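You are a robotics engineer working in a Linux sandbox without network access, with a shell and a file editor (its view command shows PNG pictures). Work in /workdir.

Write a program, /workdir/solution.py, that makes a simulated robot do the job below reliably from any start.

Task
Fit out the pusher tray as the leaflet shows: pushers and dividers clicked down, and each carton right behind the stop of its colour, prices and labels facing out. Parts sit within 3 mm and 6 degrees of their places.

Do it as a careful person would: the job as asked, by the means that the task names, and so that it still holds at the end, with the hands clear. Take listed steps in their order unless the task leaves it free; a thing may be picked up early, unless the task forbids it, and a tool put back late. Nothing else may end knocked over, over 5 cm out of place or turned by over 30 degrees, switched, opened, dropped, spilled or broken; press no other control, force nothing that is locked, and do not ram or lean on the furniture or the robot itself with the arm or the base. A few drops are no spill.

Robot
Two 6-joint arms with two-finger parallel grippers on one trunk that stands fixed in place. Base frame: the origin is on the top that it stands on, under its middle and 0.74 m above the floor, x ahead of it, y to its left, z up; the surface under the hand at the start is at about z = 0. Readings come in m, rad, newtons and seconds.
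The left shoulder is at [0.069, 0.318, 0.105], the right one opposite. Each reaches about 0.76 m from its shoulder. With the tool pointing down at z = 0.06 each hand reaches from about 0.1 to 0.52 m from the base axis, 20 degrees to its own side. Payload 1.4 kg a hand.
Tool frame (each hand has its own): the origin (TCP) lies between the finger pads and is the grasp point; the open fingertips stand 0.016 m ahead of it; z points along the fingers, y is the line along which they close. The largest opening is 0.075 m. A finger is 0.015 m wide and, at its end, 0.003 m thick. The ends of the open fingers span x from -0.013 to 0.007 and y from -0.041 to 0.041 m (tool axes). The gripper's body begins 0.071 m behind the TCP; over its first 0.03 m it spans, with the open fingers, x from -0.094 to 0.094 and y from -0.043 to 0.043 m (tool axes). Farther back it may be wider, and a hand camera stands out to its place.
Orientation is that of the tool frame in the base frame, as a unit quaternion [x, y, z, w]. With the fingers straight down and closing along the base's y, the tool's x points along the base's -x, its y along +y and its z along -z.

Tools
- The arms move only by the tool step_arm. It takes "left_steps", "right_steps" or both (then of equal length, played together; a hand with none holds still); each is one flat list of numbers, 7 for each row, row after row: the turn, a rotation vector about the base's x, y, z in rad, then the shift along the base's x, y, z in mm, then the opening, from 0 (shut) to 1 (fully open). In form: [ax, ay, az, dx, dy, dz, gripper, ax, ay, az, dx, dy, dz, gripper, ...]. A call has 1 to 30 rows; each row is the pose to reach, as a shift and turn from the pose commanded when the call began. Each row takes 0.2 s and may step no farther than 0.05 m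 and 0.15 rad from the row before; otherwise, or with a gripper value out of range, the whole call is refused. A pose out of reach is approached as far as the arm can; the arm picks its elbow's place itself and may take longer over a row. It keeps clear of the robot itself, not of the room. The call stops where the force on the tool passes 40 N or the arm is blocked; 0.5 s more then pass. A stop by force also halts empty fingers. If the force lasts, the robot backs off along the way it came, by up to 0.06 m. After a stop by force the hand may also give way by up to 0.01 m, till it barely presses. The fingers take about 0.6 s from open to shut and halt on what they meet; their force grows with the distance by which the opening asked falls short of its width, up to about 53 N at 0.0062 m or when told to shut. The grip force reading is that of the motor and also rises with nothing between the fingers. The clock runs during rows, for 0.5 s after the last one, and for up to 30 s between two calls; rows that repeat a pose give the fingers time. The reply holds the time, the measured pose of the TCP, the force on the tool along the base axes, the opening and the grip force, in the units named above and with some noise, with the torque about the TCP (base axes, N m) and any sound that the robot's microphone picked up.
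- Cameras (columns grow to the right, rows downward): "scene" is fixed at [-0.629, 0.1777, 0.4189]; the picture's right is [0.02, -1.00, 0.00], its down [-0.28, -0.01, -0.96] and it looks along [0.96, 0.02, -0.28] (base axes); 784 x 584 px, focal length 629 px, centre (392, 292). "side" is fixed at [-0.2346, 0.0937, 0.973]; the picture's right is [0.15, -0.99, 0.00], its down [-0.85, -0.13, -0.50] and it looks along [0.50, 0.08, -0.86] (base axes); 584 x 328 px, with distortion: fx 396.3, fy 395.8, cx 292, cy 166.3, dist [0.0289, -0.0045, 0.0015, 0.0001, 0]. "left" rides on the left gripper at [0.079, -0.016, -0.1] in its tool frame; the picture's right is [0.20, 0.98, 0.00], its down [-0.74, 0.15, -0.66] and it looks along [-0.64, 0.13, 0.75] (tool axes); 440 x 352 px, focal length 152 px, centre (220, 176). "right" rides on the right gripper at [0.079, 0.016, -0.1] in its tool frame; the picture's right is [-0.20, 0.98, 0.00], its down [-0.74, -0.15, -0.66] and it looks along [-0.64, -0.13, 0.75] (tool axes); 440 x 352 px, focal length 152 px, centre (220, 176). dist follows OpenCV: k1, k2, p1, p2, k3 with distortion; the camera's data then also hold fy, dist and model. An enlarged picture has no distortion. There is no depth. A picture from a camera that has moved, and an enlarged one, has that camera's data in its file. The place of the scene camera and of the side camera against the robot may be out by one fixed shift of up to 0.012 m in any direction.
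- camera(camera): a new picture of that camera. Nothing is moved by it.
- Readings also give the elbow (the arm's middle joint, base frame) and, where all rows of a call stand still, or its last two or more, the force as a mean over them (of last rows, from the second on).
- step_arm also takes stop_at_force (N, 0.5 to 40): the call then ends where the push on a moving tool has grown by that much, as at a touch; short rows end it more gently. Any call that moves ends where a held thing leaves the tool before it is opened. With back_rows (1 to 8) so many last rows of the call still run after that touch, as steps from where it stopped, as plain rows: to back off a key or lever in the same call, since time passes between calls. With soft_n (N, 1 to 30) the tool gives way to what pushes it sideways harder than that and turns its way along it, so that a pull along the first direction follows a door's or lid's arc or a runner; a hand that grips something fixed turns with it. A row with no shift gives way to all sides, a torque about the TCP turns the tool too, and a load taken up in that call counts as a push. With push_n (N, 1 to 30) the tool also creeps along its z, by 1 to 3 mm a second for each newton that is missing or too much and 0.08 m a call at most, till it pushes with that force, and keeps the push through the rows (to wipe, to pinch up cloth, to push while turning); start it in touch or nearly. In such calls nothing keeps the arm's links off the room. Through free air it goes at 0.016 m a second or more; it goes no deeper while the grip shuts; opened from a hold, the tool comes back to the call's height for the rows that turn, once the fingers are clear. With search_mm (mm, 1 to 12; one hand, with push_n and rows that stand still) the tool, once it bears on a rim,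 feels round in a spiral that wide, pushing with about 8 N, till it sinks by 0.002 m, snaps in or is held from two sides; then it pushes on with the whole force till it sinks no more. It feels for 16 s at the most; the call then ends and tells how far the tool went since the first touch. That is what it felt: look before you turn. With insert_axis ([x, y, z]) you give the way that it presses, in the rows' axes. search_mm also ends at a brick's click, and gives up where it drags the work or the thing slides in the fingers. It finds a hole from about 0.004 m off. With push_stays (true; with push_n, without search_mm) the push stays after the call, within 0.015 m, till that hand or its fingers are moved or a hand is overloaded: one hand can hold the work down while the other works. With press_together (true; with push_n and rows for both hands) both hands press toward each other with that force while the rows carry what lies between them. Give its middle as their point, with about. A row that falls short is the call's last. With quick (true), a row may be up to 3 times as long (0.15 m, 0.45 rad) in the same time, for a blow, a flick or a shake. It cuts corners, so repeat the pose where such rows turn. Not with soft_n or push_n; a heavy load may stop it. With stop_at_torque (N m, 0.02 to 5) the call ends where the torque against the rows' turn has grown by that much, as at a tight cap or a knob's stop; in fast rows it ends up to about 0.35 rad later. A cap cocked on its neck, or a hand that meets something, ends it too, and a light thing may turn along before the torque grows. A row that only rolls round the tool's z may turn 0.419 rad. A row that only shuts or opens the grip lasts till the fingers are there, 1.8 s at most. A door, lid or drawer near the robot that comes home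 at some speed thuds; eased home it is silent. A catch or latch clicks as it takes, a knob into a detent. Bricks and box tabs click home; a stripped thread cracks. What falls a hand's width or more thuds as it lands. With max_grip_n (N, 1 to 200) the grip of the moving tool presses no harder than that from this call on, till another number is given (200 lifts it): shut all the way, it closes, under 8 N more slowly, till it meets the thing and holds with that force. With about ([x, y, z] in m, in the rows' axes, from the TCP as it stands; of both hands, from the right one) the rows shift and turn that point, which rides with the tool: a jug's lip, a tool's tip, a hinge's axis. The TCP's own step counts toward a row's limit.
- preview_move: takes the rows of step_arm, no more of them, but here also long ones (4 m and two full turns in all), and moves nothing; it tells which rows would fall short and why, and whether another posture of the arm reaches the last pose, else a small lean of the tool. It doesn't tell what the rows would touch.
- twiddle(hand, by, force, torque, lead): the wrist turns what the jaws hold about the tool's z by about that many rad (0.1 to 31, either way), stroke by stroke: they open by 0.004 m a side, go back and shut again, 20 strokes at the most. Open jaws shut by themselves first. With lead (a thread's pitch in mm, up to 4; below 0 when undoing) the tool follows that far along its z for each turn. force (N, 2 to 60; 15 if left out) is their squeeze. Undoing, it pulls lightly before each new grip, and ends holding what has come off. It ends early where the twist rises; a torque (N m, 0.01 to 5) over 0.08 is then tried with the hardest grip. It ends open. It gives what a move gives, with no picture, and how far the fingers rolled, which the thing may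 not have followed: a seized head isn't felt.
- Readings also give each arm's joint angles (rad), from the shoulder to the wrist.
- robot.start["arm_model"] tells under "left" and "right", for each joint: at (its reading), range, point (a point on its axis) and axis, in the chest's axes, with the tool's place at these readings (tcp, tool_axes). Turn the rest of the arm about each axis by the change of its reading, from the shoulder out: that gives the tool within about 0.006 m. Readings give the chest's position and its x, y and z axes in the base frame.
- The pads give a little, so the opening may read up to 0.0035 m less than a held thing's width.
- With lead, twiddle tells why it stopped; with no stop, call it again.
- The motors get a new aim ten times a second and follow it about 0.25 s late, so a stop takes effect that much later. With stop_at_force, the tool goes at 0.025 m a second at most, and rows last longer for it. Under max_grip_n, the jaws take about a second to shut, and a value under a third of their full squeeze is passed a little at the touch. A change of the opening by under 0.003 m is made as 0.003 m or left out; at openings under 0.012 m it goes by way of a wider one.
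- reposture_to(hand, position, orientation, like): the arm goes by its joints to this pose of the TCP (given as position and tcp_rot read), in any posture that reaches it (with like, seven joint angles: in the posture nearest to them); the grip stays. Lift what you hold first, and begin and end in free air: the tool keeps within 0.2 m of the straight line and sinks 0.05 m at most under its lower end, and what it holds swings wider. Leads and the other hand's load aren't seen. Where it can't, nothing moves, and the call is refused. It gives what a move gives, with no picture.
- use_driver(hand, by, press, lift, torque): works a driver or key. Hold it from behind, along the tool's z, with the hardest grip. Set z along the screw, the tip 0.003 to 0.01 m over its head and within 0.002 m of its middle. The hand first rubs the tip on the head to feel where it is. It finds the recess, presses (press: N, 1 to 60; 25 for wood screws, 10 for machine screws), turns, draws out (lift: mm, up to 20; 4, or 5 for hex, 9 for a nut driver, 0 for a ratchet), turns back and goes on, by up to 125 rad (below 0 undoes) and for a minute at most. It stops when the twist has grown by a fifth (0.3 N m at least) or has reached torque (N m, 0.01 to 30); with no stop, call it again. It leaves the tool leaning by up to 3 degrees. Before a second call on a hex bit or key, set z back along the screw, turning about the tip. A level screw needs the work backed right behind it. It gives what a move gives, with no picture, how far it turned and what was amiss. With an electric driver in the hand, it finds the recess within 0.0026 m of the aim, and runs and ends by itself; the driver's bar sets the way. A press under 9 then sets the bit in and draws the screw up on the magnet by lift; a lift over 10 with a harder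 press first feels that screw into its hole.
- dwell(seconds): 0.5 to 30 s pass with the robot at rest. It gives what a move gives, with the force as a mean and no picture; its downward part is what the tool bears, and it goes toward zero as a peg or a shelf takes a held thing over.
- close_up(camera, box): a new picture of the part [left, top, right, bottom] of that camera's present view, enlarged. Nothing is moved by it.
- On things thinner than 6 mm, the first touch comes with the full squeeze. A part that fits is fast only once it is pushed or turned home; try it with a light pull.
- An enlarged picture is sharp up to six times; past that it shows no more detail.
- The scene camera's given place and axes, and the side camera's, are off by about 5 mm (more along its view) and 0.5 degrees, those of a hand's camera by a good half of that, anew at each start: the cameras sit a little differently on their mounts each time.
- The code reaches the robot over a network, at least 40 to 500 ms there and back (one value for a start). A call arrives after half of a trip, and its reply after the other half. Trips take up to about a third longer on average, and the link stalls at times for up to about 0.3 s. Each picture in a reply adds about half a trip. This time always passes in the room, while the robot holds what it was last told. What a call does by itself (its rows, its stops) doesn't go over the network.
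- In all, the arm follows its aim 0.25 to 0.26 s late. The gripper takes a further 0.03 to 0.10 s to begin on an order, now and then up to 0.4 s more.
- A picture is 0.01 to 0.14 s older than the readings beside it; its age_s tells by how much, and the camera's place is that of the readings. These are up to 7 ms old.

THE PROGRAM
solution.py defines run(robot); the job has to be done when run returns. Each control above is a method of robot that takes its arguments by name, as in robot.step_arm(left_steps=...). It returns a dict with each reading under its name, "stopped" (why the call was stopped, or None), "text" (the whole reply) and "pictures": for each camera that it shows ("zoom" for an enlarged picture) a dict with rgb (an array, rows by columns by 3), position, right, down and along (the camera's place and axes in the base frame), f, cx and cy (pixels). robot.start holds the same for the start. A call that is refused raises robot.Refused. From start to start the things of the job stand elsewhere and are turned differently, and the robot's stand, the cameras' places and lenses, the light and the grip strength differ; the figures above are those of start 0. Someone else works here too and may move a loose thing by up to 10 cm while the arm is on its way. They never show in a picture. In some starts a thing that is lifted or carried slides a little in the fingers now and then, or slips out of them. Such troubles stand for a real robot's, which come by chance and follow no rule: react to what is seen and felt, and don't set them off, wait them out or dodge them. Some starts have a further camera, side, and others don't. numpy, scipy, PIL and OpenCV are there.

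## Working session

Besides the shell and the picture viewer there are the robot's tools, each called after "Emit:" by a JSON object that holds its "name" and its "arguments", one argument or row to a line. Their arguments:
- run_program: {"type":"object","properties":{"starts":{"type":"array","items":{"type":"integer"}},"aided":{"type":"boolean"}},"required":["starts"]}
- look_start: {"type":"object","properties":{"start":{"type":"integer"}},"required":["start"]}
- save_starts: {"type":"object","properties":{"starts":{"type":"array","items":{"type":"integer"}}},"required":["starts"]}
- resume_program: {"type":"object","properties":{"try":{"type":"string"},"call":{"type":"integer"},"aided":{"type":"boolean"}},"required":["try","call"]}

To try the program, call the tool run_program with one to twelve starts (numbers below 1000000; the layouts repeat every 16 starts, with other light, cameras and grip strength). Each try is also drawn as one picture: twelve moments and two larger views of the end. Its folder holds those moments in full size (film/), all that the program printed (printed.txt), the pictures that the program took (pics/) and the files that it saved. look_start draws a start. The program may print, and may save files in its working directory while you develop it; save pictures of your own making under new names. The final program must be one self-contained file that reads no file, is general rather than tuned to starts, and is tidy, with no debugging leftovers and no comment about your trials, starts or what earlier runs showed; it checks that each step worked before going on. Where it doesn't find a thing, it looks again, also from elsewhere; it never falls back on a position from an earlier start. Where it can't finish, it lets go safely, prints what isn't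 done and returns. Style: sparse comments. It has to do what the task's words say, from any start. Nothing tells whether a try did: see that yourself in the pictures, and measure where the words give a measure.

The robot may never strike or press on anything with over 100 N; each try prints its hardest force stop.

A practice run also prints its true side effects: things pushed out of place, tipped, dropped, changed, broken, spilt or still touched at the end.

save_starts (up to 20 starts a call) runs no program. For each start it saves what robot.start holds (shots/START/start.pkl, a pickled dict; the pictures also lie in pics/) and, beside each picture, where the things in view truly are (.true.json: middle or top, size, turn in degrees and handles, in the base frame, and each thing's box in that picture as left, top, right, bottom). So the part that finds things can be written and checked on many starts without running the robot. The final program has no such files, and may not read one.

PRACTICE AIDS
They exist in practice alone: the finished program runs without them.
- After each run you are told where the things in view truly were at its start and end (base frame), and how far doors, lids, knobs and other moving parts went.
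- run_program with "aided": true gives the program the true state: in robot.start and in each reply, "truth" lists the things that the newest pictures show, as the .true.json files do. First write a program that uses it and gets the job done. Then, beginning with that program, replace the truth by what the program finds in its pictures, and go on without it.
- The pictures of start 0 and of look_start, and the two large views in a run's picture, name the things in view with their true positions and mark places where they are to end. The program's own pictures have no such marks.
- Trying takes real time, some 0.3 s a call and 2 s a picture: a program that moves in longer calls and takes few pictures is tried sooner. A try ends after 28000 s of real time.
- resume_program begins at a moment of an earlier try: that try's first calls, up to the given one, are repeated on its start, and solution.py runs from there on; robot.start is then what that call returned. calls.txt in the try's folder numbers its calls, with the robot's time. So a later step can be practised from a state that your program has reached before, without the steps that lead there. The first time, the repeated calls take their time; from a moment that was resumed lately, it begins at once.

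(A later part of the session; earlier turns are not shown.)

```bash
cd /workdir; cat src/00_head.py src/10_solids.py src/12_parts.py src/14_robot.py
```

```text
"""Fits out the pusher tray: pushers, dividers, lane stops, then cartons."""
import heapq
import itertools
import re
from contextlib import suppress
from functools import cached_property, lru_cache

import cv2
import numpy as np
from scipy.linalg import block_diag
from scipy.sparse.csgraph import dijkstra
from scipy.spatial import ConvexHull, cKDTree
from scipy.spatial.distance import cdist
from scipy.spatial.transform import Rotation

PI = np.pi
MM = 0.001
DEG = PI / 180
UP = np.array([0.0, 0.0, 1.0])
inv = np.linalg.inv


class Trouble(Exception):
    """A step did not work out; the caller may look again and retry."""


class Stuck(Trouble):
    """No part can be moved as things are believed to stand."""


class NoWay(Trouble):
    """No collision-free route was found; nothing has moved."""


# ---------------------------------------------------------------- frames

def rotm(w):
    return cv2.Rodrigues(np.asarray(w, float))[0]


def rotv(R):
    return Rotation.from_matrix(R).as_rotvec()


def frame(p=(0, 0, 0), R=None):
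    T = np.eye(4)
    T[:3, 3] = p
    if R is not None:
        T[:3, :3] = R
    return T


def shift(x=0.0, y=0.0, z=0.0):
    return frame((x, y, z))


def turn(x=0.0, y=0.0, z=0.0):
    return frame(R=rotm((x, y, z)))


def flat(x, y, yaw, z=0.0):
    return frame((x, y, z), rotm((0, 0, yaw)))


def place(T, P):
    return np.asarray(P) @ T[:3, :3].T + T[:3, 3]


def carried(poses, P):
    return P @ poses[..., :3, :3].swapaxes(-1, -2) + poses[..., None, :3, 3]


def shifted(poses, d):
    poses = poses + np.zeros(np.shape(d)[:-1] + (1, 1))
    poses[..., :3, 3] += d
    return poses


def nudge(d):
    return frame(d[:3], rotm(d[3:]))


def offset(A, B):
    """Shift and turn that lead from A to B, in A's axes."""
    D = inv(A) @ B
    return np.r_[D[:3, 3], rotv(D[:3, :3])]


def apart(A, B):
    d = offset(A, B)
    return np.linalg.norm(d[:3]), np.linalg.norm(d[3:])


def blend(A, B, t):
    w = rotv(B[:3, :3] @ A[:3, :3].T)
    return frame(A[:3, 3] + t * (B[:3, 3] - A[:3, 3]), rotm(t * w) @ A[:3, :3])


def yaw_of(T):
    return np.arctan2(-T[0, 1], T[1, 1])


def unit(v):
    return v / (np.linalg.norm(v, axis=-1, keepdims=True) + 1e-12)


# ---------------------------------------------------------------- shapes

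TABLE = (205, 185, 135)
RAIL, BLACK, GREY, DARK, PALE = (175, 175, 168), (50, 48, 45), (140, 142, 137), (95, 96, 92), (215, 208, 185)
WOOD, PAPER = (175, 115, 55), (245, 232, 205)
PAINT = {'red': (205, 45, 30), 'green': (35, 135, 50), 'blue': (40, 90, 165)}


class Solid:
    """A convex piece (corners in mm) with rounded edges and a colour."""

    def __init__(self, corners, bevel=0.0, rgb=BLACK):
        self.corners = np.array(corners, float) * MM
        self.bevel, self.rgb = bevel * MM, rgb
        planes = ConvexHull(self.corners).equations
        self.planes = planes[np.unique(np.round(planes * (1, 1, 1, 100), 3) + 0.0, axis=0, return_index=True)[1]]

    def edges(self):
        """Rows of: both ends (on the rounding's axis), both faces' normals, radius."""
        on = np.abs(self.corners @ self.planes[:, :3].T + self.planes[:, 3]) < 1e-6
        for i, j in itertools.combinations(range(len(self.planes)), 2):
            ends = self.corners[on[:, i] & on[:, j]]
            if len(ends) < 2 or np.linalg.norm(ends[0] - ends[-1]) < 1.5 * MM:
                continue
            m, n = self.planes[i, :3], self.planes[j, :3]
            sink = self.bevel * (m + n) / (1 + m @ n)
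            trim = self.bevel * unit(ends[-1] - ends[0])
            if m @ n < 0.7:
                yield np.r_[ends[0] - sink + trim, ends[-1] - sink - trim, m, n, self.bevel]


def box(x0, x1, y0, y1, z0, z1, bevel=0.0, rgb=BLACK):
    return Solid(list(itertools.product((x0, x1), (y0, y1), (z0, z1))), bevel, rgb)


def prism(radius, z0, z1):
    return Solid([(radius * np.cos(a), radius * np.sin(a), z) for a in np.arange(8) * PI / 4 for z in (z0, z1)])


class Shape:
    def __init__(self, solids, grain=0.01):
        self.solids, self.grain = solids, grain
        most = max(len(s.planes) for s in solids)
        self.planes = np.array([np.resize(s.planes, (most, 4)) for s in solids], np.float32)
        self.rgb = np.array([s.rgb for s in solids], float)
        self.edges = np.array([e for s in solids for e in s.edges()])
        self.corners = np.vstack([s.corners for s in solids])
        self.half = np.ptp(self.corners, axis=0).astype(np.float32) / 2
        self.middle = self.corners.min(0).astype(np.float32) + self.half
        self.radius = np.linalg.norm(self.corners - self.middle, axis=1).max()

    def distance(self, P):
        """How far points are from the shape (a lower bound outside, negative inside)."""
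        d = np.asarray(P, np.float32) @ self.planes[..., :3].transpose(1, 2, 0) + self.planes[..., 3].T[:, None]
        return d.max(0).min(1)

    def skin(self, step):
        """Points all over the surface."""
        points = []
        for s in self.solids:
            for tri in s.corners[ConvexHull(s.corners).simplices]:
                n = int(np.ceil(np.linalg.norm(tri - tri[[1, 2, 0]], axis=1).max() / step * 1.5))
                w = np.array([(i, j, n - i - j) for i in range(n + 1) for j in range(n + 1 - i)]) / n
                points.append(w @ tri)
        P = np.vstack([self.corners] + points)
        P = P[self.distance(P) > -0.3 * MM]
        return P[np.unique(np.round(P / step), axis=0, return_index=True)[1]]

    @cached_property
    def points(self):
        return self.skin(self.grain).astype(np.float32)


WIDTH = {'red': 44, 'green': 52, 'blue': 60}
LANES = ('red', 'green', 'blue')
FLOOR = 12.3
POCKETS = (-0.078, 0.0, 0.078)


def lane_places():
    """Where the dividers and the middles of the lanes lie across the tray (mm)."""
    walls = np.cumsum([0] + [WIDTH[c] + 8.3 for c in LANES])
    walls -= walls[-1] / 2
    return walls, (walls[1:] + walls[:-1]) / 2


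def tray_shape():
    walls, lanes = lane_places()
    notches = sorted([(x, 3.9) for x in walls] + [(x, 13) for x in lanes])
    xs = [-104.5] + [x + s * w / 2 for x, w in notches for s in (-1, 1)] + [104.5]
    solids = [box(-106, 106, -100, 92, 0.5, FLOOR, 2, BLACK), box(-104.5, 104.5, -98, -93.1, FLOOR, 26, 1, RAIL)]
    for x0, x1 in zip(xs[::2], xs[1::2]):
        solids += [box(x0, x1, s * 80.3, s * 88.3, FLOOR, 22, 1, RAIL) for s in (-1, 1)]
    for x0, x1 in zip([-104.5, *(walls[1:] - 3.5)], [*(walls[:-1] + 3.5), 104.5]):
        solids.append(box(x0, x1, -93.1, -88.3, FLOOR, 26, 1, RAIL))
    return Shape(solids)


def pusher_shape():
    return Shape([box(-14, 14, -79.3, 79.3, 0, 10, 1.5, GREY), box(-6, 6, -87, -79.3, 0, 10, 1.5, GREY),
                  box(-6, 6, 79.3, 87, 0, 10, 1.5, GREY), box(-12.3, 12.3, 56, 76.5, 10, 34, 4, GREY),
                  box(-18.6, 18.6, 35.8, 39.5, 11, 70, 1.2, DARK), box(-8, 8, 39.5, 50, 11, 30, 1.2, DARK)])


def divider_shape():
    arc = [(75 + 12 * np.cos(a), 40 + 12 * np.sin(a)) for a in np.linspace(0, PI / 2, 4)] + [(87, 0)]
    plate = Solid([(x, s * y, z) for x in (-1.5, 1.5) for y, z in arc for s in (-1, 1)], 0.5, PALE)
    return Shape([plate, box(-7, 7, -79.3, 79.3, 0, 6, 1, PALE)])


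TRAY, PUSHER, DIVIDER = tray_shape(), pusher_shape(), divider_shape()
PADDLE = Shape(PUSHER.solids[4:5])
STOPS = {c: Shape([box(-w / 2, w / 2, -2, 2, 0, 44, 1, PAINT[c])]) for c, w in WIDTH.items()}
CARTONS = {c: Shape([box(-w / 2, w / 2, -15, 15, 0, 96, 0.5, PAINT[c])]) for c, w in WIDTH.items()}


def holder_shape():
    solids = [box(-120, 120, -30, 30, 0, 12, 1.5, WOOD)]
    for (x, w), s in itertools.product(((-78, 25), (0, 30), (78, 25)), (-1, 1)):
        solids += [box(x - w - 4.6, x + w + 4.6, s * 2.6, s * 6.6, 12, 24, 0.5, WOOD),
                   box(x + s * (w + 0.6), x + s * (w + 4.6), -2.6, 2.6, 12, 24, 0.5, WOOD)]
    return Shape(solids)


def wedge(x0, x1, section, rgb=BLACK):
    return Shape([Solid([(x, y, z) for x in (x0, x1) for y, z in section], 0, rgb)], 0.02)


HOLDER = holder_shape()
LEAFLET = wedge(-210, 210, ((-76, 2), (74, 262), (74, 2)), PAPER)
LEAFLET_BULK = wedge(-222, 222, ((-84, 0), (74, 274), (190, 274), (190, 0)))
LEAFLET_ZONE = wedge(-370, 260, ((155, 0), (310, 275), (450, 275), (450, 0)))
WALL = Shape([box(-1500, 1500, 425, 600, 0, 1500)])


def finger_shape(s):
    def slab(z0, x0, y0, z1, x1, y1):
        return Solid([(x, s * y, z) for z, xs, ys in ((z0, x0, y0), (z1, x1, y1)) for x in (xs, 7) for y in (0, ys)])
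    return Shape([slab(16, -11, 3, -10, -30, 6), slab(-10, -30, 6, -52, -80, 23), slab(-48, -100, 24, -72, -100, 24)], 0.007)


def fingers(T, gap):
    return [(shifted(T, T[..., :3, 1] * np.expand_dims(s * gap / 2, -1)), FINGERS[s]) for s in (-1, 1)]


FINGERS = {s: finger_shape(s) for s in (-1, 1)}
TIPS = np.array([(-0.011, 0, 0.016), (0.007, 0, 0.016)])
PALM = Shape([box(-92, 14, -44, 44, -100, -60), box(-78, -10, -34, 34, -170, -100)], 0.016)
CAMERA = Shape([box(-16, 22, -19, 19, -24, 12), box(-95, -16, -20, 20, -34, -6)], 0.012)
LINKS = [Shape([box(-33, 33, -38, 38, -35, 200), box(-36, 36, -50, 50, 200, 300)], 0.03),
         Shape([box(-95, 35, -50, 50, -35, 55), box(-92, -28, -36, 36, 55, 278)], 0.03),
         Shape([box(-92, 35, -38, 38, -32, 108)], 0.025)]
ARM_FOOT = Shape([prism(48, 0, 70), box(-42, 42, -104, 104, 0, 6)])
MAST = [(np.eye(4), Shape([prism(56, 0, 42), prism(46, 42, 90)])),
        (shift(z=0.09) @ turn(y=-0.37), Shape([prism(32, 0, 950)]))]
```

```bash
cd /workdir; cat src/20_arm.py src/40_space.py
```

```text
# ---------------------------------------------------------------- arms

SHOULDER, UPPER, FORE, WRIST, BEND = (0.02, 0.1052), 0.264, 0.2522, 0.074, 0.2403
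TOOL = np.array([0.044, 0.0, 0.1663])
LOW = np.array([-2.57, -1.5, 0.1, -1.535, 0.1, -2.06])
HIGH = np.array([2.57, 2.0, 3.0, 1.535, 3.04, 2.06])
STICTION = np.array([0.7, 1.1, 1.3, -1.5, 1.2, 1.1]) * DEG
STIFFNESS = np.array([80, 80, 80, 10, 10, 10])
SHAKE = (1, 1, -1, -1)
OPEN = 0.075


def spin(axis, a):
    R = np.zeros(np.shape(a) + (3, 3))
    i, j = (axis + 1) % 3, (axis + 2) % 3
    R[..., axis, axis] = 1
    R[..., i, i] = R[..., j, j] = np.cos(a)
    R[..., j, i] = np.sin(a)
    R[..., i, j] = -R[..., j, i]
    return R


def forward(q):
    """Poses of the upper arm, the forearm, the wrist and the tool over the arm's foot."""
    lean = np.cumsum(q[..., 1:4], -1)
    spans = np.stack([np.sin(lean - (0, BEND, 0)), np.cos(lean - (0, BEND, 0))], -1) * [[UPPER], [FORE], [WRIST]]
    r, z = np.moveaxis(np.cumsum(np.concatenate([0 * spans[..., :1, :] + SHOULDER, spans], -2), -2), -1, 0)
    T = np.zeros(q.shape[:-1] + (4, 4, 4))
    T[..., :3, :3, :3] = spin(2, q[..., :1]) @ spin(1, lean)
    T[..., 3, :3, :3] = T[..., 2, :3, :3] @ spin(0, q[..., 4] - PI / 2) @ spin(2, q[..., 5])
    T[..., 3] = np.stack([r * np.cos(q[..., :1]), r * np.sin(q[..., :1]), z, 1 + 0 * z], -1)
    T[..., 3, :3, 3] += T[..., 3, :3, :3] @ TOOL
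    return np.moveaxis(T, -3, 0)


def backward(T, foot):
    """Joint angles for tool poses; out of reach the elbow comes out straight."""
    w = T[..., :3, 3] - TOOL[0] * T[..., :3, 0] - TOOL[2] * T[..., :3, 2] - foot
    heading = np.arctan2(w[..., 1], w[..., 0])
    c, s = np.cos(heading), np.sin(heading)
    across = [c * T[..., 1, i] - s * T[..., 0, i] for i in range(3)]
    lean = np.arctan2(c * T[..., 0, 2] + s * T[..., 1, 2], T[..., 2, 2]) % (2 * PI)
    r = np.hypot(w[..., 0], w[..., 1]) - SHOULDER[0] - WRIST * np.sin(lean)
    z = w[..., 2] - SHOULDER[1] - WRIST * np.cos(lean)
    elbow = np.arccos(((r * r + z * z - UPPER ** 2 - FORE ** 2) / (2 * UPPER * FORE)).clip(-1, 1))
    shoulder = np.arctan2(r, z) - np.arctan2(FORE * np.sin(elbow), UPPER + FORE * np.cos(elbow))
    return np.stack([heading, shoulder, elbow + BEND, lean - shoulder - elbow - BEND,
                     np.arccos(across[2].clip(-1, 1)), np.arctan2(across[0], across[1])], -1)


def slack(q):
    """How far the joints are from their limits and from a straight elbow."""
    return np.minimum(np.minimum(q - LOW, HIGH - q).min(-1), 0.5 * (q[..., 2] - BEND - 0.3))


def camera_pose(data):
    R = np.array([data['right'], data['down'], data['along']], float).T
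    return frame(data['position'], Rotation.from_matrix(R).as_matrix())


class Arm:
    """One arm. Joint angles are as the motors read them; poses are true ones, as far as the trim knows.

    The trim holds six joint offsets, four sags, the camera's offset and the foot's shift."""

    def __init__(self, robot, side):
        self.robot, self.side = robot, side
        self.foot = np.array([0.06, 0.3 if side == 'left' else -0.3, 0.0])
        self.trim, self.tables = np.zeros(19), []
        self.opening, self.squeeze, self.load, self.heard = OPEN, 200, None, set()
        self.read(robot.start)
        self.aim = self.q
        self.mount = inv(self.tool()) @ camera_pose(robot.start['pictures'][side])

    def read(self, reply):
        R = Rotation.from_quat(reply[self.side + '_tcp_rot']).as_matrix()
        self.q = backward(frame(reply[self.side + '_position'], R), self.foot)
        self.gap = reply[self.side + '_finger_gap']
        self.force = np.array(reply[self.side + '_contact_force'])

    def error(self, q, trim):
        lean = np.sin(np.cumsum(q[..., 1:4], -1) - (0, BEND, 0)) * (0.5, 0.3, 0.12)
        weight = np.concatenate([0 * q[..., :1], np.cumsum(lean[..., ::-1], -1)[..., ::-1],
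                                 -0.1 * np.cos(q[..., 4:5]), 0 * q[..., :1]], -1)
        return trim[:6] + weight * np.r_[0, trim[6:10], 0]

    def chain(self, q, trim=None):
        trim = self.trim if trim is None else trim
        return frame(self.foot + trim[16:]) @ forward(q + self.error(q, trim))

    def tool(self, q=None):
        return self.chain(self.q if q is None else q)[3]

    def camera(self, q, trim=None):
        trim = self.trim if trim is None else trim
        return self.chain(q, trim)[3] @ self.mount @ nudge(trim[10:16])

    def hand(self, T, gap):
        return fingers(T, gap) + [(T, PALM), (T @ frame(self.mount[:3, 3]), CAMERA)]

    def body(self, q, gap):
        """The arm as [(pose, shape)]: the hand's four pieces, then the links."""
        *links, T = self.chain(q)
        return self.hand(T, gap) + list(zip(links, LINKS))

    def joints(self, T):
        q = backward(T, self.foot + self.trim[16:])
        return q - self.error(q - self.trim[:6], self.trim)

    def leaning(self, T, pivot):
        """Joint angles for tool poses, tilted outward about the pivot as far as the wrist needs."""
        for _ in range(4):
            q = self.joints(T)
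            excess = np.maximum(q[..., 3] - 1.47, 0.2 * (BEND + 0.5 - q[..., 2]))
            tilt = np.zeros(T.shape) + np.eye(4)
            tilt[..., :3, :3] = spin(2, q[..., 0]) @ spin(1, -excess.clip(0, 0.12)) @ spin(2, -q[..., 0])
            T = shifted(tilt @ shifted(T, -pivot), pivot)
        return self.joints(T)

    def give(self, force, point=(0, 0, 0)):
        """How far a force on a point of the tool bends each joint."""
        P = carried(self.tool(self.q + 1e-4 * np.eye(6)), np.array([point]))[:, 0]
        return (P - place(self.tool(), point)) @ force / 1e-4 / STIFFNESS

    def send(self, path, opening=None, squeeze=None):
        """Plays joint angles as rows, one each unless that is too long."""
        self.opening = self.opening if opening is None else opening
        options = {} if squeeze in (None, self.squeeze) else {'max_grip_n': squeeze}
        self.squeeze = squeeze or self.squeeze
        path = [self.aim, *np.clip(path, LOW, HIGH)]
        path = [q for start, end in zip(path, path[1:]) for q in self.steps(end, start, 0.047)]
        for i in range(0, len(path), 30):
            A, *poses = forward(np.array([self.aim, *path[i:i + 30]]))[3]
            rows = [np.r_[rotv(T[:3, :3] @ A[:3, :3].T), (T - A)[:3, 3] / MM, self.opening / OPEN] for T in poses]
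            reply = self.robot.step_arm(**{self.side + '_steps': np.ravel(rows).tolist()}, **options)
            self.read(reply)
            self.heard.update(re.findall(r'\b(?:snap|click|pop)\b', reply['text']))
            short = reply['stopped'] or 'out of reach' in reply['text']
            self.aim = self.q - self.give(self.force) if short else path[i:i + 30][-1]
            log_reply(self, reply)  #D
            if short:
                raise Trouble(f'the {self.side} arm stopped short' + (f" ({reply['stopped']})" if reply['stopped'] else ''))

    @property
    def snapped(self):
        return bool(self.heard - {'pop'})

    def steps(self, q, start=None, stride=0.04):
        """Joint angles from the aim to q, finely enough for rows."""
        start = self.aim if start is None else start
        T = forward(np.linspace(start, q, 9))[3]
        n = 8 * max(max(np.divide(apart(A, B), (stride, 3 * stride))) for A, B in zip(T, T[1:]))
        return list(np.linspace(start, q, int(n) + 2)[1:])

    def move(self, waypoints, opening=None):
        path = [self.aim]
        for q in waypoints:
            path += self.steps(q, path[-1]) + [q]
        self.send(path[1:], opening)

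    def relax(self):
        """Takes the strain off the joints."""
        for _ in range(3):
            self.send([*np.linspace(self.aim, self.q, 5)[1:], self.q])
            if np.linalg.norm(self.force) < 10:
                break
            self.aim = self.q - self.give(self.force)

    def part(self, opening):
        self.relax()
        self.send([self.aim] * 4, opening)

    def holds(self, grasp):
        return max(grasp.width - 6 * MM, 0.9 * MM) < self.gap < grasp.width + 6 * MM

    def miss(self, T):
        """How far the load, or else the tool, is from where a tool pose would have it. Height counts for less."""
        P = place(self.load.grip, self.load.shape.corners) if self.load else np.zeros((1, 3))
        return np.linalg.norm((place(T, P) - place(self.tool(), P)) * (1, 1, 0.4), axis=1).max()

    def settle(self, T, within=1.2 * MM, tries=3):
        """Comes to rest at a pose nearby, in free air. A dying shake frees the joints from their friction."""
        q = self.joints(T)
        if slack(q) < -0.03:
            raise Trouble(f'the {self.side} arm is at the end of its range')
        shake = np.outer(np.linspace(1.5, 0.6, 22) * np.resize(SHAKE, 22), STICTION)
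        for _ in range(tries):
            self.send([*self.steps(q, stride=0.02), *q + shake, q, q])
            self.aim = (self.aim + self.q) / 2
            if self.miss(T) < within:
                break
        log('   settle', _, offset(T, self.tool()) * U, '%.1f' % (self.miss(T) * 1e3))  #D

    def creep(self, T, lead=0.0, stride=0.0015):
        """Goes straight and slowly to a pose, shaking the joints that have to move; lead is added to their aim."""
        A, B = self.tool(self.aim), self.tool(self.joints(T) + lead)
        n = int(max(np.divide(apart(A, B), (stride, 5 * stride)))) + 4
        path = self.joints(np.array([blend(A, B, t) for t in np.linspace(0, 1, n)]))
        way = np.tanh((path[-1] - path[0]) / (0.3 * DEG))
        shake = np.outer(np.resize(SHAKE, n)[::-1], np.abs(way) * STICTION * np.sign(way @ STICTION))
        self.send([*path + shake + way * np.abs(STICTION) * (0.3, 0.3, 0.05, 0.3, 0.3, 0.3), path[-1], path[-1]])

    def creep_to(self, T, within=3 * MM):
        """Creeps, and makes up for what the arm has lagged."""
        self.creep(T)
        for _ in range(2):
            log('   creep', (self.tool() - T)[:3, 3] * 1e3, offset(T, self.tool())[3:] / DEG, self.force)  #D
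            if not within < apart(T, self.tool())[0] < 0.015:
                break
            if np.linalg.norm(self.force) < 9:
                self.settle(T, tries=1)
            else:
                self.creep(T, 0.6 * (self.aim - self.q))
        if apart(T, self.tool())[0] > 0.007:
            raise Trouble(f'something is in the way of the {self.side} hand')

    def rub(self, T):
        """Slides to a pose nearby, shaking and pressing down lightly."""
        q = self.joints(T) - 4 * self.give(UP)
        path = np.vstack([np.linspace(self.aim, q, 9)[1:], [q] * 4])
        self.send([*path + np.outer(np.resize(SHAKE, 12), STICTION), q])

    def bear(self, point, most):
        """Presses down at a point ever harder, until something snaps or the force is reached, and eases off.

        Each joint is aimed beyond its place by just what the force bends it, so that the hand stays as it is."""
        start, give = self.q, self.give(UP, place(inv(self.tool()), point))
        with suppress(Trouble):
            for push in np.arange(9, most + 9, 4.5):
                self.send([*np.linspace(self.aim, start - push * give, 4)[1:], start - push * give])
                log('   bear', push, (self.tool() - self.tool(start))[:3, 3] * 1e3, (self.q - start) / DEG, self.force, self.heard)  #D
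                if self.snapped or np.linalg.norm(self.force) > most - 3:
                    break
        self.relax()


# ---------------------------------------------------------------- keeping clear

AMPLE = 0.03


def room(movers, obstacles, stride=1, ample=AMPLE):
    """The least room between moving shapes [(poses, shape)] and fixed ones [(pose, shape)], for each pose."""
    least = np.full(len(movers[0][0]), ample)
    if not obstacles:
        return least
    if len(least) > 400:
        return np.concatenate([room([(poses[k:k + 400], shape) for poses, shape in movers], obstacles, stride, ample)
                               for k in range(0, len(least), 400)])
    middles = np.array([place(T, shape.middle) for T, shape in obstacles])
    radii = np.array([shape.radius for _, shape in obstacles])
    for poses, shape in movers:
        P = carried(poses, shape.middle[None])[:, 0]
        near = cdist(middles, P) < radii[:, None] + shape.radius + ample
        for k in np.flatnonzero(near.any(1)):
            back, other = inv(obstacles[k][0]), obstacles[k][1]
            i = np.flatnonzero(near[k])
            i = i[other.distance(place(back, P[i])) < shape.radius + least[i]]
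            if len(i):
                M = (back @ poses[i])[:, :3].swapaxes(0, 1).astype(np.float32)
                X = M[..., :3] @ shape.points[::stride].T + M[..., 3:]
                d = (np.abs(X - other.middle[:, None, None]) - other.half[:, None, None]).max(0)
                close = d < least[i, None]
                d[close] = other.distance(X[:, close].T)
                least[i] = np.minimum(least[i], d.min(1))
    return least


def lowest(movers):
    return np.min([carried(poses, shape.corners)[..., 2].min(-1) for poses, shape in movers], axis=0)


class Space:
    """What one arm has to keep clear of; its load is (pose in the tool's frame, shape)."""

    def __init__(self, arm, obstacles, load=None, floor=0.0):
        self.arm, self.obstacles, self.load, self.floor = arm, obstacles, load, floor

    def hand(self, body):
        return body[:4] + ([(body[2][0] @ self.load[0], self.load[1])] if self.load else [])

    def height(self, Q):
        return lowest(self.hand(self.arm.body(Q, self.arm.gap)))

    def clearance(self, Q, gap, grazing=False):
        """The room in each posture; grazing lets the fingers and the load touch the table."""
        body = self.arm.body(Q, gap)
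        hand, links = self.hand(body), body[4:]
        back = inv(links[0][0])
        own = np.minimum(room(hand, [(frame(self.arm.foot), ARM_FOOT)]),
                         room([(back @ T, shape) for T, shape in hand], [(np.eye(4), LINKS[0])]))
        return np.min([room(hand, self.obstacles), room(links, self.obstacles) - 5 * MM, own - 7 * MM,
                       lowest(hand[2:4] if grazing else hand) - self.floor], axis=0)


class Route:
    """A search for a free way between two postures. Near them it may be as tight as they are themselves."""

    WEIGHTS = np.array([1.5, 1, 1, 0.8, 0.7, 0.4])

    def __init__(self, space, start, goal, gap):
        self.space, self.gap, self.ends = space, gap, np.array([start, goal])
        self.least = space.clearance(self.ends, gap)
        self.rng = np.random.default_rng(1)

    def line(self, a, b):
        return np.linspace(a, b, int(np.abs(a - b) @ self.WEIGHTS / 0.06) + 4)

    def clear(self, Q, margin):
        ease = self.least[:, None] - 2 * MM + 0.03 * np.abs(Q - self.ends[:, None]).sum(2)
        return self.space.clearance(Q, self.gap) >= np.minimum(margin, ease.min(0))

    def passable(self, a, b, margin):
        Q = self.line(a, b)
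        return all(self.clear(Q[k::4], margin).all() for k in (2, 0, 1, 3))

    def direct(self):
        """Waypoints that stay near the straight way, or None."""
        nodes, passes = self.ends, {}
        for margin, count in ((0.022, 0), (0.022, 40), (0.018, 80), (0.012, 120), (np.clip(self.least.min() - MM, 0.004, 0.008), 0)):
            t = self.rng.uniform(-0.4, 1.4, (4 * count, 1)).clip(0, 1)
            Q = nodes[0] + t * (nodes[1] - nodes[0]) + self.rng.normal(size=(len(t), 6)) * self.rng.uniform(0.03, 0.5, t.shape)
            Q[:, 1] -= self.rng.uniform(0, 0.6, len(Q))
            Q = Q[slack(Q) > 0.05][:count]
            if len(Q):
                nodes = np.vstack([nodes, Q[self.space.clearance(Q, self.gap) > margin]])
            cost = cdist(nodes * self.WEIGHTS, nodes * self.WEIGHTS) + 0.2
            for _ in range(60):
                path = shortest(cost, 0, 1)
                if not path:
                    break
                for i, j in zip(path, path[1:]):
                    if (i, j, margin) not in passes:
                        passes[i, j, margin] = passes[j, i, margin] = self.passable(nodes[i], nodes[j], margin)
                    if not passes[i, j, margin]:
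                        cost[i, j] = cost[j, i] = 0
                        break
                else:
                    return list(nodes[path[1:]])
        return None

    def grow(self, tree, target, margin):
        """Extends the nearest of a tree's paths toward a posture, as far as the way is free."""
        path = min(tree, key=lambda path: np.abs(path[-1] - target) @ self.WEIGHTS)
        Q = self.line(path[-1], target)
        n = next((k for k in range(1, len(Q), 6) if not self.clear(Q[k:k + 6], margin).all()), len(Q))
        if n > 1:
            tree.append(path + [Q[n - 1]])
        return tree[-1] if n > 1 else path

    def roundabout(self, margin=0.014):
        """Waypoints found by growing a tree from each end until they meet, or None."""
        trees, targets = [[[q]] for q in self.ends], self.rng.uniform(LOW, HIGH, (4000, 6))
        for k, target in enumerate(targets[(slack(targets) > 0.05) & (forward(targets)[3][:, 2, 3] < 0.4)]):
            one = self.grow(trees[k % 2], target, margin)
            two = self.grow(trees[1 - k % 2], one[-1], margin)
            if np.allclose(one[-1], two[-1]):
                path = (one + two[-2::-1])[::-1 if k % 2 else 1]
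                for i in range(len(path)):
                    ahead = [j for j in range(i + 2, len(path)) if self.passable(path[i], path[j], margin)]
                    del path[i + 1:max(ahead, default=0)]
                return path[1:]
        return None


def shortest(cost, start, goal):
    before = dijkstra(cost, indices=start, return_predecessors=True)[1]
    path = [goal]
    while before[path[0]] >= 0:
        path.insert(0, before[path[0]])
    return path if path[0] == start else None
```

```bash
cd /workdir; cat src/50_world.py
```

```text
# ---------------------------------------------------------------- the table and what stands on it

CRUISE = 0.13
CANOPY = Shape([box(-170, 170, -150, 140, 0, 350)])


class Thing:
    """A thing of the job: not found, resting at a spot, held by an arm or fitted into the tray."""

    def __init__(self, kind):
        self.kind, self.shape, self.name = kind, kind.shape, kind.name
        self.spot = self.arm = self.grasp = self.grip = self.seat = self.last = self.home = None
        self.failures, self.presses_due, self.clicked, self.given_up = [], [], False, False
        self.match, self.doubts = 0.0, 0

    @property
    def T(self):
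        if self.arm:
            return self.arm.tool() @ self.grip
        if self.seat:
            return self.spot.T @ self.seat.at
        return self.spot and self.spot.T

    @property
    def flat(self):
        return place(self.T, self.shape.corners)[:, 2].max() < 0.016

    def take(self, arm, grasp, grip):
        self.leave(None)
        self.arm, self.grasp, self.grip, arm.load = arm, grasp, grip, self
        self.match, self.doubts = 0.0, 0

    def regrip(self, T):
        """Notes where the held thing is in the tool's frame."""
        self.grip, self.grasp = T, Grasp(inv(T), self.grasp.width, self.grasp.squeeze, 0.0)

    def leave(self, spot, seat=None):
        if self.T is not None:
            self.last = self.T
        if self.arm:
            self.arm.load = None
        self.arm, self.spot, self.seat, self.given_up = None, spot, seat, False


class World:
    """What is known of the things, and how the arms get about among them."""

    def __init__(self, robot):
        self.robot = robot
        self.arms = [Arm(robot, side) for side in ('left', 'right')]
        kinds = [TRAY_KIND, LEAFLET_KIND, HOLDER_KIND, *CARTON_KINDS.values(), *STOP_KINDS.values()]
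        self.things = [Thing(kind) for kind in kinds + 3 * [PUSHER_KIND] + 4 * [DIVIDER_KIND]]
        self.tray, self.leaflet, self.holder = self.things[:3]
        self.bounds, self.floor, self.table = [], 0.1, None

    def other(self, arm):
        return self.arms[arm is self.arms[0]]

    def scene(self, *but):
        return [(t.T, t.shape) for t in self.things if t.T is not None and t not in but]

    def fixtures(self, but=None):
        return self.bounds + MAST + [(frame(arm.foot), ARM_FOOT) for arm in self.arms if arm is not but]

    def space(self, arm, but=None, parked=False):
        """What the arm has to keep clear of, with the other arm as it stands or parked."""
        other, load = self.other(arm), arm.load is not but and arm.load
        body = other.body(self.rest_posture(other), OPEN) if parked else other.body(other.q, other.gap)
        return Space(arm, self.scene(but, arm.load, self.leaflet) + self.fixtures(arm) + body,
                     load and (load.grip, load.shape), self.floor)

    def free_spots(self, thing, count):
        """Upright poses, well clear of all else, on the part of the table that is known to be there."""
        low, high = self.table.min_bound, self.table.max_bound
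        X = np.array([flat(*p) for p in np.random.default_rng(0).uniform((*low, 0), (*high, 2 * PI), (20 * count, 3))])
        corners = carried(X, thing.shape.corners)[..., :2]
        X = X[(corners @ self.table.equations[:, :2].T + self.table.equations[:, 2]).max((1, 2)) < 0]
        return X[room([(X, thing.shape)], self.scene(thing) + self.fixtures()) >= AMPLE][:count]

    def rest_posture(self, arm):
        side = np.sign(arm.foot[1])
        Q = np.array([(side * a, -0.62 - back, 1.95 + back, 1.42, PI / 2, 0)
                      for back in (0, 0.25, 0.45) for a in (1.0, 0.5, 1.6, 2.2, 0)] + [(side * 2.5, 0, 1.5, 1.35, PI / 2, 0)])
        body = arm.body(Q, OPEN) + ([(arm.tool(Q) @ arm.load.grip, arm.load.shape)] if arm.load else [])
        over_tray = room(body, [(self.tray.T, CANOPY)] if self.tray.spot else [])
        return Q[(np.minimum(room(body, self.bounds + MAST), 0.025) + 0.1 * over_tray).argmax()]

    def travel(self, arm, q, opening=None):
        space, gap = self.space(arm), max(arm.gap, opening or 0)
        high = min(CRUISE, *space.height(np.array([arm.aim, q]))) - 0.024
        for floor, search in ((high, Route.direct), (0, Route.direct), (high, Route.roundabout)):
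            space.floor = max(floor, self.floor)
            waypoints = search(Route(space, arm.aim, q, gap))
            if waypoints:
                return arm.move(waypoints + [q], opening)
        raise NoWay(f'no free way for the {arm.side} arm')

    def ladder(self, arm, T, gap):
        """Postures straight up from a tool pose, to above all that stands on the table if the arm gets there."""
        poses = shifted(T, np.arange(0, 0.17, 0.016)[:, None] * UP)
        Q, space = arm.leaning(poses, poses[:, :3, 3]), self.space(arm)
        fine = slack(Q) > -0.4
        Q[1:] = Q[1:].clip(np.maximum(LOW, (-9, -9, BEND + 0.3, -9, -9, -9)) + 0.035, HIGH - 0.035)
        clear = space.clearance(Q, gap, True)
        fine &= clear > np.minimum(0.012, np.maximum.accumulate(clear) - 3 * MM)
        fine[1:] &= space.height(Q[:-1]) < CRUISE
        fine[0] = True
        return list(Q[np.logical_and.accumulate(fine)])

    def descend(self, arm, T, opening=None):
        self.park(self.other(arm))
        rungs = self.ladder(arm, T, opening or arm.gap)
        self.travel(arm, rungs[-1], opening)
        if len(rungs) > 1:
            arm.move(rungs[-2::-1] + rungs[:1])

    def ascend(self, arm):
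        rungs = self.ladder(arm, arm.tool(arm.aim), arm.gap)
        if len(rungs) > 1:
            arm.move(rungs[1:])

    def park(self, arm):
        q = self.rest_posture(arm)
        if np.abs(arm.aim - q).max() > 0.1:
            self.ascend(arm)
            self.travel(arm, q)
```

```bash
cd /workdir; cat src/55_plan.py src/70_job.py
```

```text
# ---------------------------------------------------------------- choosing grasps

class Seat:
    """A place in the tray, the offsets by which a part comes in, the points where it is pressed to click, the height up
    to which it has to stay upright and how far off it may look (mm); and how hard the hand that holds it pushes (N)."""

    def __init__(self, kind, at, entry, push=0, buttons=(), upright=30, play=5):
        self.kind, self.at, self.push = kind, shift(*np.array(at) * MM), push
        self.upright, self.play = upright * MM, play * MM
        self.entry, self.buttons = ([shift(*np.array(p) * MM) for p in points] for points in (entry, buttons))
        passed = [blend(*self.entry[-2:], t) for t in (0.33, 0.67)] if len(entry) > 2 else []
        self.path = [np.eye(4), *self.entry, *passed, shift(z=0.04)]

    def posture(self, arm, S, E, G):
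        X = S @ E
        return arm.leaning(X @ G, X[:3, 3]) if E[2, 3] > self.upright else arm.joints(X @ G)


def stages():
    walls, lanes = lane_places()
    return [[Seat(PUSHER_KIND, (x, 0, FLOOR), [(0, 0, 16)], 8, [(0, -12, 10), (0, -68, 10), (0, 67, 34), (0, -12, 10)])
             for x in lanes],
            [Seat(DIVIDER_KIND, (x, 0, FLOOR), [(aside, 0, 82), (0, 0, 16)], 35, [(0, y, 52) for y in (0, -62, 62, 0)])
             for x, aside in zip(walls, (-5, 2, 2, 0))],
            [Seat(STOP_KINDS[c], (x, -90.7, FLOOR), [(0, -10, 34), (0, 0, 21)], 11, play=3.5)
             for x, c in zip(lanes, LANES)],
            [Seat(CARTON_KINDS[c], (x, -73, 22.3), [(0, 30, 49), (0, 30, 34), (0, 2.5, 6)], upright=50, play=2.9)
             for x, c in zip(lanes, LANES)]]


STAGES = stages()
DONE, ONWARD = -2, -1


def levelled(T, gap, skew=0.0):
    """Tool poses raised off the table and, unless they slant much, set to close level (or at a skew); the direction
    from which each is approached; and whether it can be used."""
    slanted = np.abs(T[..., 2, 1:2]) > 0.25
    y = unit(T[..., :3, 1] * np.where(slanted, 1, (1, 1, 0)) + (1e-6, 0, 0))
    x = unit(np.cross(y, T[..., :3, 2]) + (0, 1e-6, 0))
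    way = unit(UP - y * y[..., 2:])
    if skew:
        axis = np.cross(y, UP)
        x, y = (v * np.cos(skew) + np.cross(axis, v) * np.sin(skew)
                + axis * (axis * v).sum(-1, keepdims=True) * (1 - np.cos(skew)) for v in (x, y))
    L = T.copy()
    L[..., :3, :3] = np.stack([x, y, np.cross(x, y)], -1)
    L = shifted(L, 8 * MM * (T - L)[..., :3, 2])
    lift = np.maximum(0, -carried(L, TIPS)[..., 2].min(-1))
    L = shifted(L, lift[..., None] * UP)
    return L, way, (lift < 7 * MM) & (L[..., 2, 2] < -0.2) & (lowest(fingers(L, gap)) > -0.5 * MM)


def widened(opening, skew):
    return np.minimum(OPEN, opening + 0.028 * abs(skew))


def strain(arm, Q, grace=0.0):
    """What the first of the postures costs, with all of them within the joints' range."""
    margin = slack(Q) + grace
    tool = forward(Q[0])[3][..., 2, :3]
    cost = 2 * (1 - margin[0] / 0.25).clip(0) ** 2 + (1 - margin.min(0) / 0.06).clip(0)
    cost += 0.8 * (1 + tool[..., 2]) + 1.5 * (tool @ arm.mount[:3, 2] + 0.7).clip(0)
    return np.where(margin.min(0) > 0.02, cost, np.inf)


class Planner:
    """Finds the cheapest chain of grasps that takes a thing to a goal, by way of the table or from hand to hand.

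    A hold is an arm with a grasp. The goals are seats, or poses on the table."""

    def __init__(self, world, thing, goals):
        self.world, self.thing, self.goals = world, thing, goals
        self.grasps = thing.kind.grasps + ([thing.grasp] if thing.arm else [])
        self.G, self.opening, self.parting, self.cost = (
            np.array([getattr(g, name) for g in self.grasps]) for name in ('G', 'opening', 'parting', 'cost'))
        self.grace = np.array([bool(thing.arm) and g is thing.grasp for g in self.grasps])
        self.holds = list(itertools.product(world.arms, self.grasps))
        self.spaces = {arm: world.space(arm, thing, parked=True) for arm in world.arms}
        self.checked = set()

    def penalty(self, step):
        """What earlier failures of a step add to the cost of each hold."""
        total = np.zeros((2, len(self.grasps)))
        for arm, grasp, failed in self.thing.failures:
            D = inv(grasp.G) @ self.G
            alike = (np.linalg.norm(D[:, :3, 3], axis=1) < 0.012) & (D.trace(0, 1, 2) > 3.96)
            total[self.world.arms.index(arm)] += 2.5 * alike * (failed == step)
        return total.ravel()

    def tightness(self, arm, Q, gap, cost, least, ample):
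        """Adds to the costs for postures that come close to something."""
        i = np.flatnonzero(np.isfinite(cost))
        if len(i):
            clear = self.spaces[arm].clearance(Q[:, i].reshape(-1, 6), np.tile(gap[i], len(Q)), True)
            clear = clear.reshape(len(Q), -1).min(0) + 2 * MM * self.grace[i]
            cost[i] += np.where(clear > least, 4 * (1 - clear / ample).clip(0) ** 2, np.inf)
        return cost

    def on_table(self, arm, X, skew=0.0, k=slice(None)):
        T, way, fine = levelled(X @ self.G[k], widened(self.opening[k], skew), skew)
        low, near, high = (shifted(T, d) for d in (0.003 * way, 0.03 * way, 0.03 * way + 0.04 * UP))
        Q = np.array([arm.joints(low), arm.joints(near), arm.leaning(high, high[..., :3, 3])])
        return Q, np.where(fine, strain(arm, Q) + self.cost[k] + 4 * (1 - way[..., 2]), np.inf)

    def in_air(self, arm, X, k=slice(None)):
        Q = np.array([arm.joints(X @ self.G[k] @ shift(z=-back)) for back in (0, 0.03, 0.07)])
        margin = slack(Q).min(0)
        cost = 2 * (1 - margin / 0.3).clip(0) ** 2 + 0.5 * (1 + (X @ self.G[k])[..., 2, 2])
        return Q, np.where(margin > 0.08, cost + self.cost[k], np.inf)

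    def table_cost(self, arm, X, skew=0.0):
        Q, cost = self.on_table(arm, X, skew)
        return self.tightness(arm, Q, widened(self.opening, skew), cost + abs(skew) * 4, 2 * MM, 15 * MM)

    @cached_property
    def picks(self):
        """What it costs to pick the thing up with each hold, and the skew for it. A standing divider gives way."""
        X = self.thing.T
        skews = np.array([0, -12, 12, -24, 24, -36, 36] if self.thing.kind is DIVIDER_KIND and X[2, 2] > 0.98 else [0]) * DEG
        cost = np.array([np.concatenate([self.table_cost(arm, X, skew) for arm in self.world.arms]) for skew in skews])
        return cost.min(0) + self.penalty('pick'), skews[cost.argmin(0)]

    def seat_cost(self, arm, S, seat, flip):
        G = flip @ self.G
        Q = np.array([seat.posture(arm, S, E, G) for E in seat.path])
        fine = levelled(S @ G, self.parting)[2] & self.thing.kind.spared(self.grasps)
        cost = np.where(fine, strain(arm, Q, 0.02 * self.grace) + self.cost, np.inf)
        return self.tightness(arm, Q, self.parting, cost, 0.5 * MM, 8 * MM)

    @cached_property
    def ends(self):
        """The ways to finish as (the thing's pose, how), and what each costs with each hold."""
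        kind, ends, costs = self.thing.kind, [], []
        for goal in self.goals:
            for F in kind.flips[:2 if kind is DIVIDER_KIND else 1]:
                seat = isinstance(goal, Seat)
                X = self.world.tray.T @ goal.at if seat else goal
                ends.append((X @ F, goal if seat else 'table'))
                costs.append(np.concatenate([self.seat_cost(arm, X, goal, F) if seat else self.table_cost(arm, X @ F)
                                             for arm in self.world.arms]) + self.penalty(ends[-1][1]))
        return ends, np.array(costs)

    @cached_property
    def stations(self):
        """Poses for a change of grasp, whether each is in the air, and what each costs with each hold."""
        world, rng = self.world, np.random.default_rng(len(self.thing.failures))
        spots = world.free_spots(self.thing, 300) if self.thing.kind not in STOP_KINDS.values() else np.zeros((0, 4, 4))
        P = rng.uniform((0.14, -0.15, 0.17), (0.42, 0.2, 0.34), (3000, 3))
        P = P[np.min([shape.distance(place(inv(T), P)) for T, shape in world.fixtures()], axis=0) > 0.12][:1200]
        air = np.array([frame(p, R) for p, R in zip(P, Rotation.random(len(P), rng).as_matrix())])
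        air = air @ frame(-self.thing.shape.middle)
        cost = [np.vstack([way(arm, X)[1] + toll for way, poses, toll in ((self.on_table, spots, 1.5), (self.in_air, air, 3))
                           for X in np.array_split(poses[:, None], 80)]) for arm in world.arms]
        aloft = np.arange(len(cost[0])) >= len(spots)
        penalty = np.where(aloft[:, None], self.penalty('air'), self.penalty('table'))
        return np.concatenate([spots, air]), aloft, np.hstack(cost) + penalty

    def fellows(self, n):
        """The holds that can take the thing from hold n in the air."""
        arm, grasp = self.holds[n]
        other = self.world.other(arm)
        if arm not in grasp.mates:
            count, hand = len(self.thing.kind.grasps), arm.hand(grasp.G, grasp.parting)
            grasp.mates[arm] = room(other.hand(self.G[:count], self.opening[:count]), hand, 3) > 7 * MM
        mates = np.append(grasp.mates[arm], False)[:len(self.grasps)]
        return np.concatenate([mates & (a is other) for a in self.world.arms])

    def posture(self, s, n):
        X, aloft, _ = self.stations
        arm, grasp = self.holds[n]
        return (self.in_air if aloft[s] else self.on_table)(arm, X[s], k=n % len(self.grasps))[0], grasp.opening

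    def works(self, s, n, m):
        """Checks a change from hold n to hold m; what fails is struck from the costs."""
        _, aloft, cost = self.stations
        for k in (n, m):
            if (s, k) not in self.checked and cost[s, k] < np.inf:
                self.checked.add((s, k))
                if self.spaces[self.holds[k][0]].clearance(*self.posture(s, k), True).min() < 0.016:
                    cost[s, k] = np.inf
            if cost[s, k] == np.inf:
                return False
        for j, k in ((n, m), (m, n)) if aloft[s] else ():
            (Q, gap), other = self.posture(s, k), self.holds[k][0]
            if Space(self.holds[j][0], other.body(Q[0], gap)).clearance(*self.posture(s, j)).min() < 4 * MM:
                cost[s, m] = np.inf
                return False
        return True

    def search(self, most=np.inf):
        """The plan's cost and its steps as (arm, grasp, pose at which it ends, how), or None."""
        thing, (ends, finish) = self.thing, self.ends
        if thing.arm:
            begin = np.array([0 if hold == (thing.arm, thing.grasp) else np.inf for hold in self.holds])
        else:
            begin = self.picks[0]
        last = finish.min(0)
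        guess = np.minimum(last, last.min() + 3)
        heap = sorted((c + guess[n], c, n, -1, -1) for n, c in enumerate(begin) if c + guess[n] < np.inf)
        reached, checks = {}, 0

        def offer(n, targets):
            _, aloft, cost = self.stations
            s = np.flatnonzero(cost[:, n] < np.inf)
            total = cost[s, n, None] + cost[np.ix_(s, targets)]
            total[np.ix_(aloft[s], ~self.fellows(n)[targets])] = np.inf
            for k in np.flatnonzero(total.min(0, initial=np.inf) < np.inf):
                c = reached[n][0] + total[:, k].min()
                heapq.heappush(heap, (c + guess[targets[k]], c, targets[k], n, s[total[:, k].argmin()]))

        while heap and heap[0][0] < most and checks < 600:
            _, c, m, n, s = heapq.heappop(heap)
            if m == DONE:
                steps = [(*self.holds[n], *ends[finish[:, n].argmin()])]
                while reached[n][1] >= 0:
                    _, n, s = reached[n]
                    steps.insert(0, (*self.holds[n], self.stations[0][s], 'air' if self.stations[1][s] else 'table'))
                return c, steps, 0.0 if thing.arm else self.picks[1][n]
            if m == ONWARD:
                offer(n, [k for k in range(len(self.holds)) if k not in reached])
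            elif m not in reached:
                checks += n >= 0
                if n >= 0 and not self.works(s, n, m):
                    offer(n, [m])
                    continue
                reached[m] = c, n, s
                heapq.heappush(heap, (c + last[m], c + last[m], DONE, m, -1))
                heapq.heappush(heap, (c + last.min() + 3, c, ONWARD, m, -1))
        return None


# ---------------------------------------------------------------- the job

class Job(Hands):
    stage = 0

    def free(self, seats):
        return [seat for seat in seats if not any(t.seat is seat for t in self.things)]

    def hindrance(self, thing, seat, seats):
        """How hard the seats of other kinds are to get at with this one filled."""
        spot, total = thing.spot, 0.0
        thing.spot, thing.seat = self.tray.spot, seat
        for other in seats:
            if other.kind is not thing.kind:
                later = next(t for t in self.things if t.kind is other.kind)
                total += min(Planner(self, later, [other]).ends[1].min(), 30)
        thing.spot, thing.seat = spot, None
        return total

    def cheapest(self, seats, most=np.inf):
        """The cost of the best plan for one of the seats, its thing and the seats open to that."""
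        best = most, None, None
        for thing in self.things:
            goals = [seat for seat in seats if seat.kind is thing.kind]
            if goals and thing.spot and not thing.seat:
                in_the_way = self.on_tray(thing) or not thing.kind.at_rest(thing.T)
                extra = self.hindrance(thing, goals[0], seats) / 2 - 25 * in_the_way
                plan = Planner(self, thing, goals).search(best[0] - extra)
                if plan:
                    best = plan[0] + extra, thing, goals
        return best

    def choose(self, seats):
        """The next thing to move and where to: into the tray, or out of the way of what is to go there."""
        cost, *choice = self.cheapest(seats)
        wanted = [t for t in self.loose() if any(seat.kind is t.kind for seat in seats)]
        P = np.array([t.T[:3, 3] for t in wanted] + [(self.tray.T @ seat.at)[:3, 3] for seat in seats])
        for blocker in self.loose(P, 0.16) if cost > 8 else ():
            if blocker.kind in CARTON_KINDS.values() or blocker.kind is DIVIDER_KIND:
                spot, blocker.spot = blocker.spot, None
                relieved = self.cheapest(seats, min(cost, 30) - 3.5)
                blocker.spot = spot
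                if relieved[1]:
                    spots = self.free_spots(blocker, 400)
                    away = cdist(spots[:, :3, 3], np.vstack([P, self.tray.T[:3, 3]])).min(1) > 0.22
                    spots = spots[away][np.argsort(np.linalg.norm((spots[away] - spot.T)[:, :3, 3], axis=1))[:24]]
                    plan = len(spots) and Planner(self, blocker, list(spots)).search(cost - relieved[0])
                    if plan:
                        cost, choice = relieved[0] + max(plan[0], 3.5), (blocker, list(spots))
        if not choice[0]:
            self.forget(wanted + self.missing())
            raise Stuck('no way was found to fit the next part')
        return choice

    def carry(self, thing, goals):
        for _ in range(8):
            plan = Planner(self, thing, goals).search()
            if not plan:
                raise Trouble(f'no way was found for the {thing.name}')
            _, ((arm, grasp, X, how), *rest), skew = plan
            log('STEP', thing.name, 'held' if thing.arm else thing.T[:3, 3] * 1e3, '%.1f' % plan[0], show(plan[1]), round(skew / DEG))  #D
            step = how if thing.arm else 'pick'
            hold = rest[0][:2] if step == 'air' else (arm, grasp)
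            try:
                if step == 'pick':
                    self.pick(thing, arm, grasp, skew)
                elif step == 'air':
                    self.hand_over(thing, X, *hold)
                elif step == 'table':
                    self.put(thing, X)
                else:
                    return Fitting(self, thing, step, X).run()
            except Trouble:
                thing.failures += [(*hold, step)] * (thing.T is not None)
                if thing.arm and isinstance(step, Seat):
                    self.forget(self.missing())
                raise
            if not (rest or thing.arm):
                return
            checkpoint(self)  #D

    def recover(self):
        for arm in self.arms:
            if arm.load:
                arm.send([arm.aim] * 3, 0.0)
                if not arm.holds(arm.load.grasp):
                    arm.load.leave(None)
            elif arm.gap > arm.opening + 1.5 * MM:
                arm.part(min(OPEN, arm.gap + 0.011))
            self.ascend(arm)

    def set_aside(self, thing):
        rest = thing.kind.rests[-1] if thing.kind in STOP_KINDS.values() else np.eye(4)
        self.carry(thing, [thing.home] * (thing.home is not None) + list(self.free_spots(thing, 30) @ rest))

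    def check_front(self):
        """Looks over what was last put into each lane."""
        filled = {t.seat: t for t in self.things}
        things = [filled.get(carton) or filled[stop] for stop, carton in zip(*STAGES[2:]) if stop in filled]
        if things:
            shots = self.aligned(self.inspect(np.vstack([place(t.T, t.shape.corners) for t in things]), 2), self.tray.T)
            for thing in things:
                self.check_seat(thing, shots)
                self.check_facing(thing, shots)

    def advance(self):
        """Does the next thing that is to be done. False when there is none."""
        held = [t for t in self.things if t.arm]
        unclicked = [t for t in self.things if t.seat and t.seat.buttons and (t.presses_due or not t.clicked)]
        stage, seats = next(((k, free) for k, free in enumerate(map(self.free, STAGES)) if free), (len(STAGES), []))
        if held:
            goals = [seat for seat in seats if seat.kind is held[0].kind]
            if goals and not unclicked and not self.lost() and Planner(self, held[0], goals).search():
                self.carry(held[0], goals)
            else:
                self.set_aside(held[0])
        elif unclicked and unclicked[0].presses_due:
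            self.press(unclicked[0])
        elif unclicked:
            unclicked[0].leave(Spot(unclicked[0].T))
            raise Trouble(f'the {unclicked[0].name} does not click')
        elif self.may_slide:
            self.slide_tray()
        else:
            if stage > self.stage:
                self.check_front()
            self.stage = stage
            if not seats:
                return False
            self.seek()
            self.carry(*self.choose(seats))
            adjust(self.arms, self.sightings)
        return True

    def let_go(self, arm):
        """Puts down what the arm still holds; failing that, lowers it where it is until it bears on something."""
        with suppress(Trouble):
            self.set_aside(arm.load)
        with suppress(Trouble):
            while arm.load and self.space(arm).height(arm.q[None])[0] > 2 * MM:
                arm.creep_to(shift(z=-0.01) @ arm.tool())
        if arm.load:
            arm.load.leave(None)
            self.withdraw(arm, min(OPEN, arm.gap + 0.02))

    def work(self):
        setbacks, shaken = 0, False
        while setbacks < 30:
            checkpoint(self)  #D
            try:
                if shaken:
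                    self.recover()
                shaken = False
                if self.table is None:
                    self.survey()
                elif not self.advance():
                    break
            except Exception as trouble:
                print(f'Trying again: {trouble}.')
                log('TROUBLE', trouble, '' if isinstance(trouble, Trouble) else __import__('traceback').format_exc()); halt(self)  #D
                setbacks, shaken = setbacks + (8 if isinstance(trouble, Stuck) else 1), True

    def finish(self):
        for arm in self.arms:
            with suppress(Trouble, self.robot.Refused):
                if arm.load:
                    self.let_go(arm)
                self.park(arm)
        done = [t.seat for t in self.things if t.seat and (t.clicked or not t.seat.buttons)]
        left = [seat.kind.name for seats in STAGES for seat in seats if seat not in done]
        print('Not fitted: ' + ', '.join(left) + '.' if left else 'All parts are fitted.')


def run(robot):
    job = Job(robot)
    job.work()
    job.finish()
```

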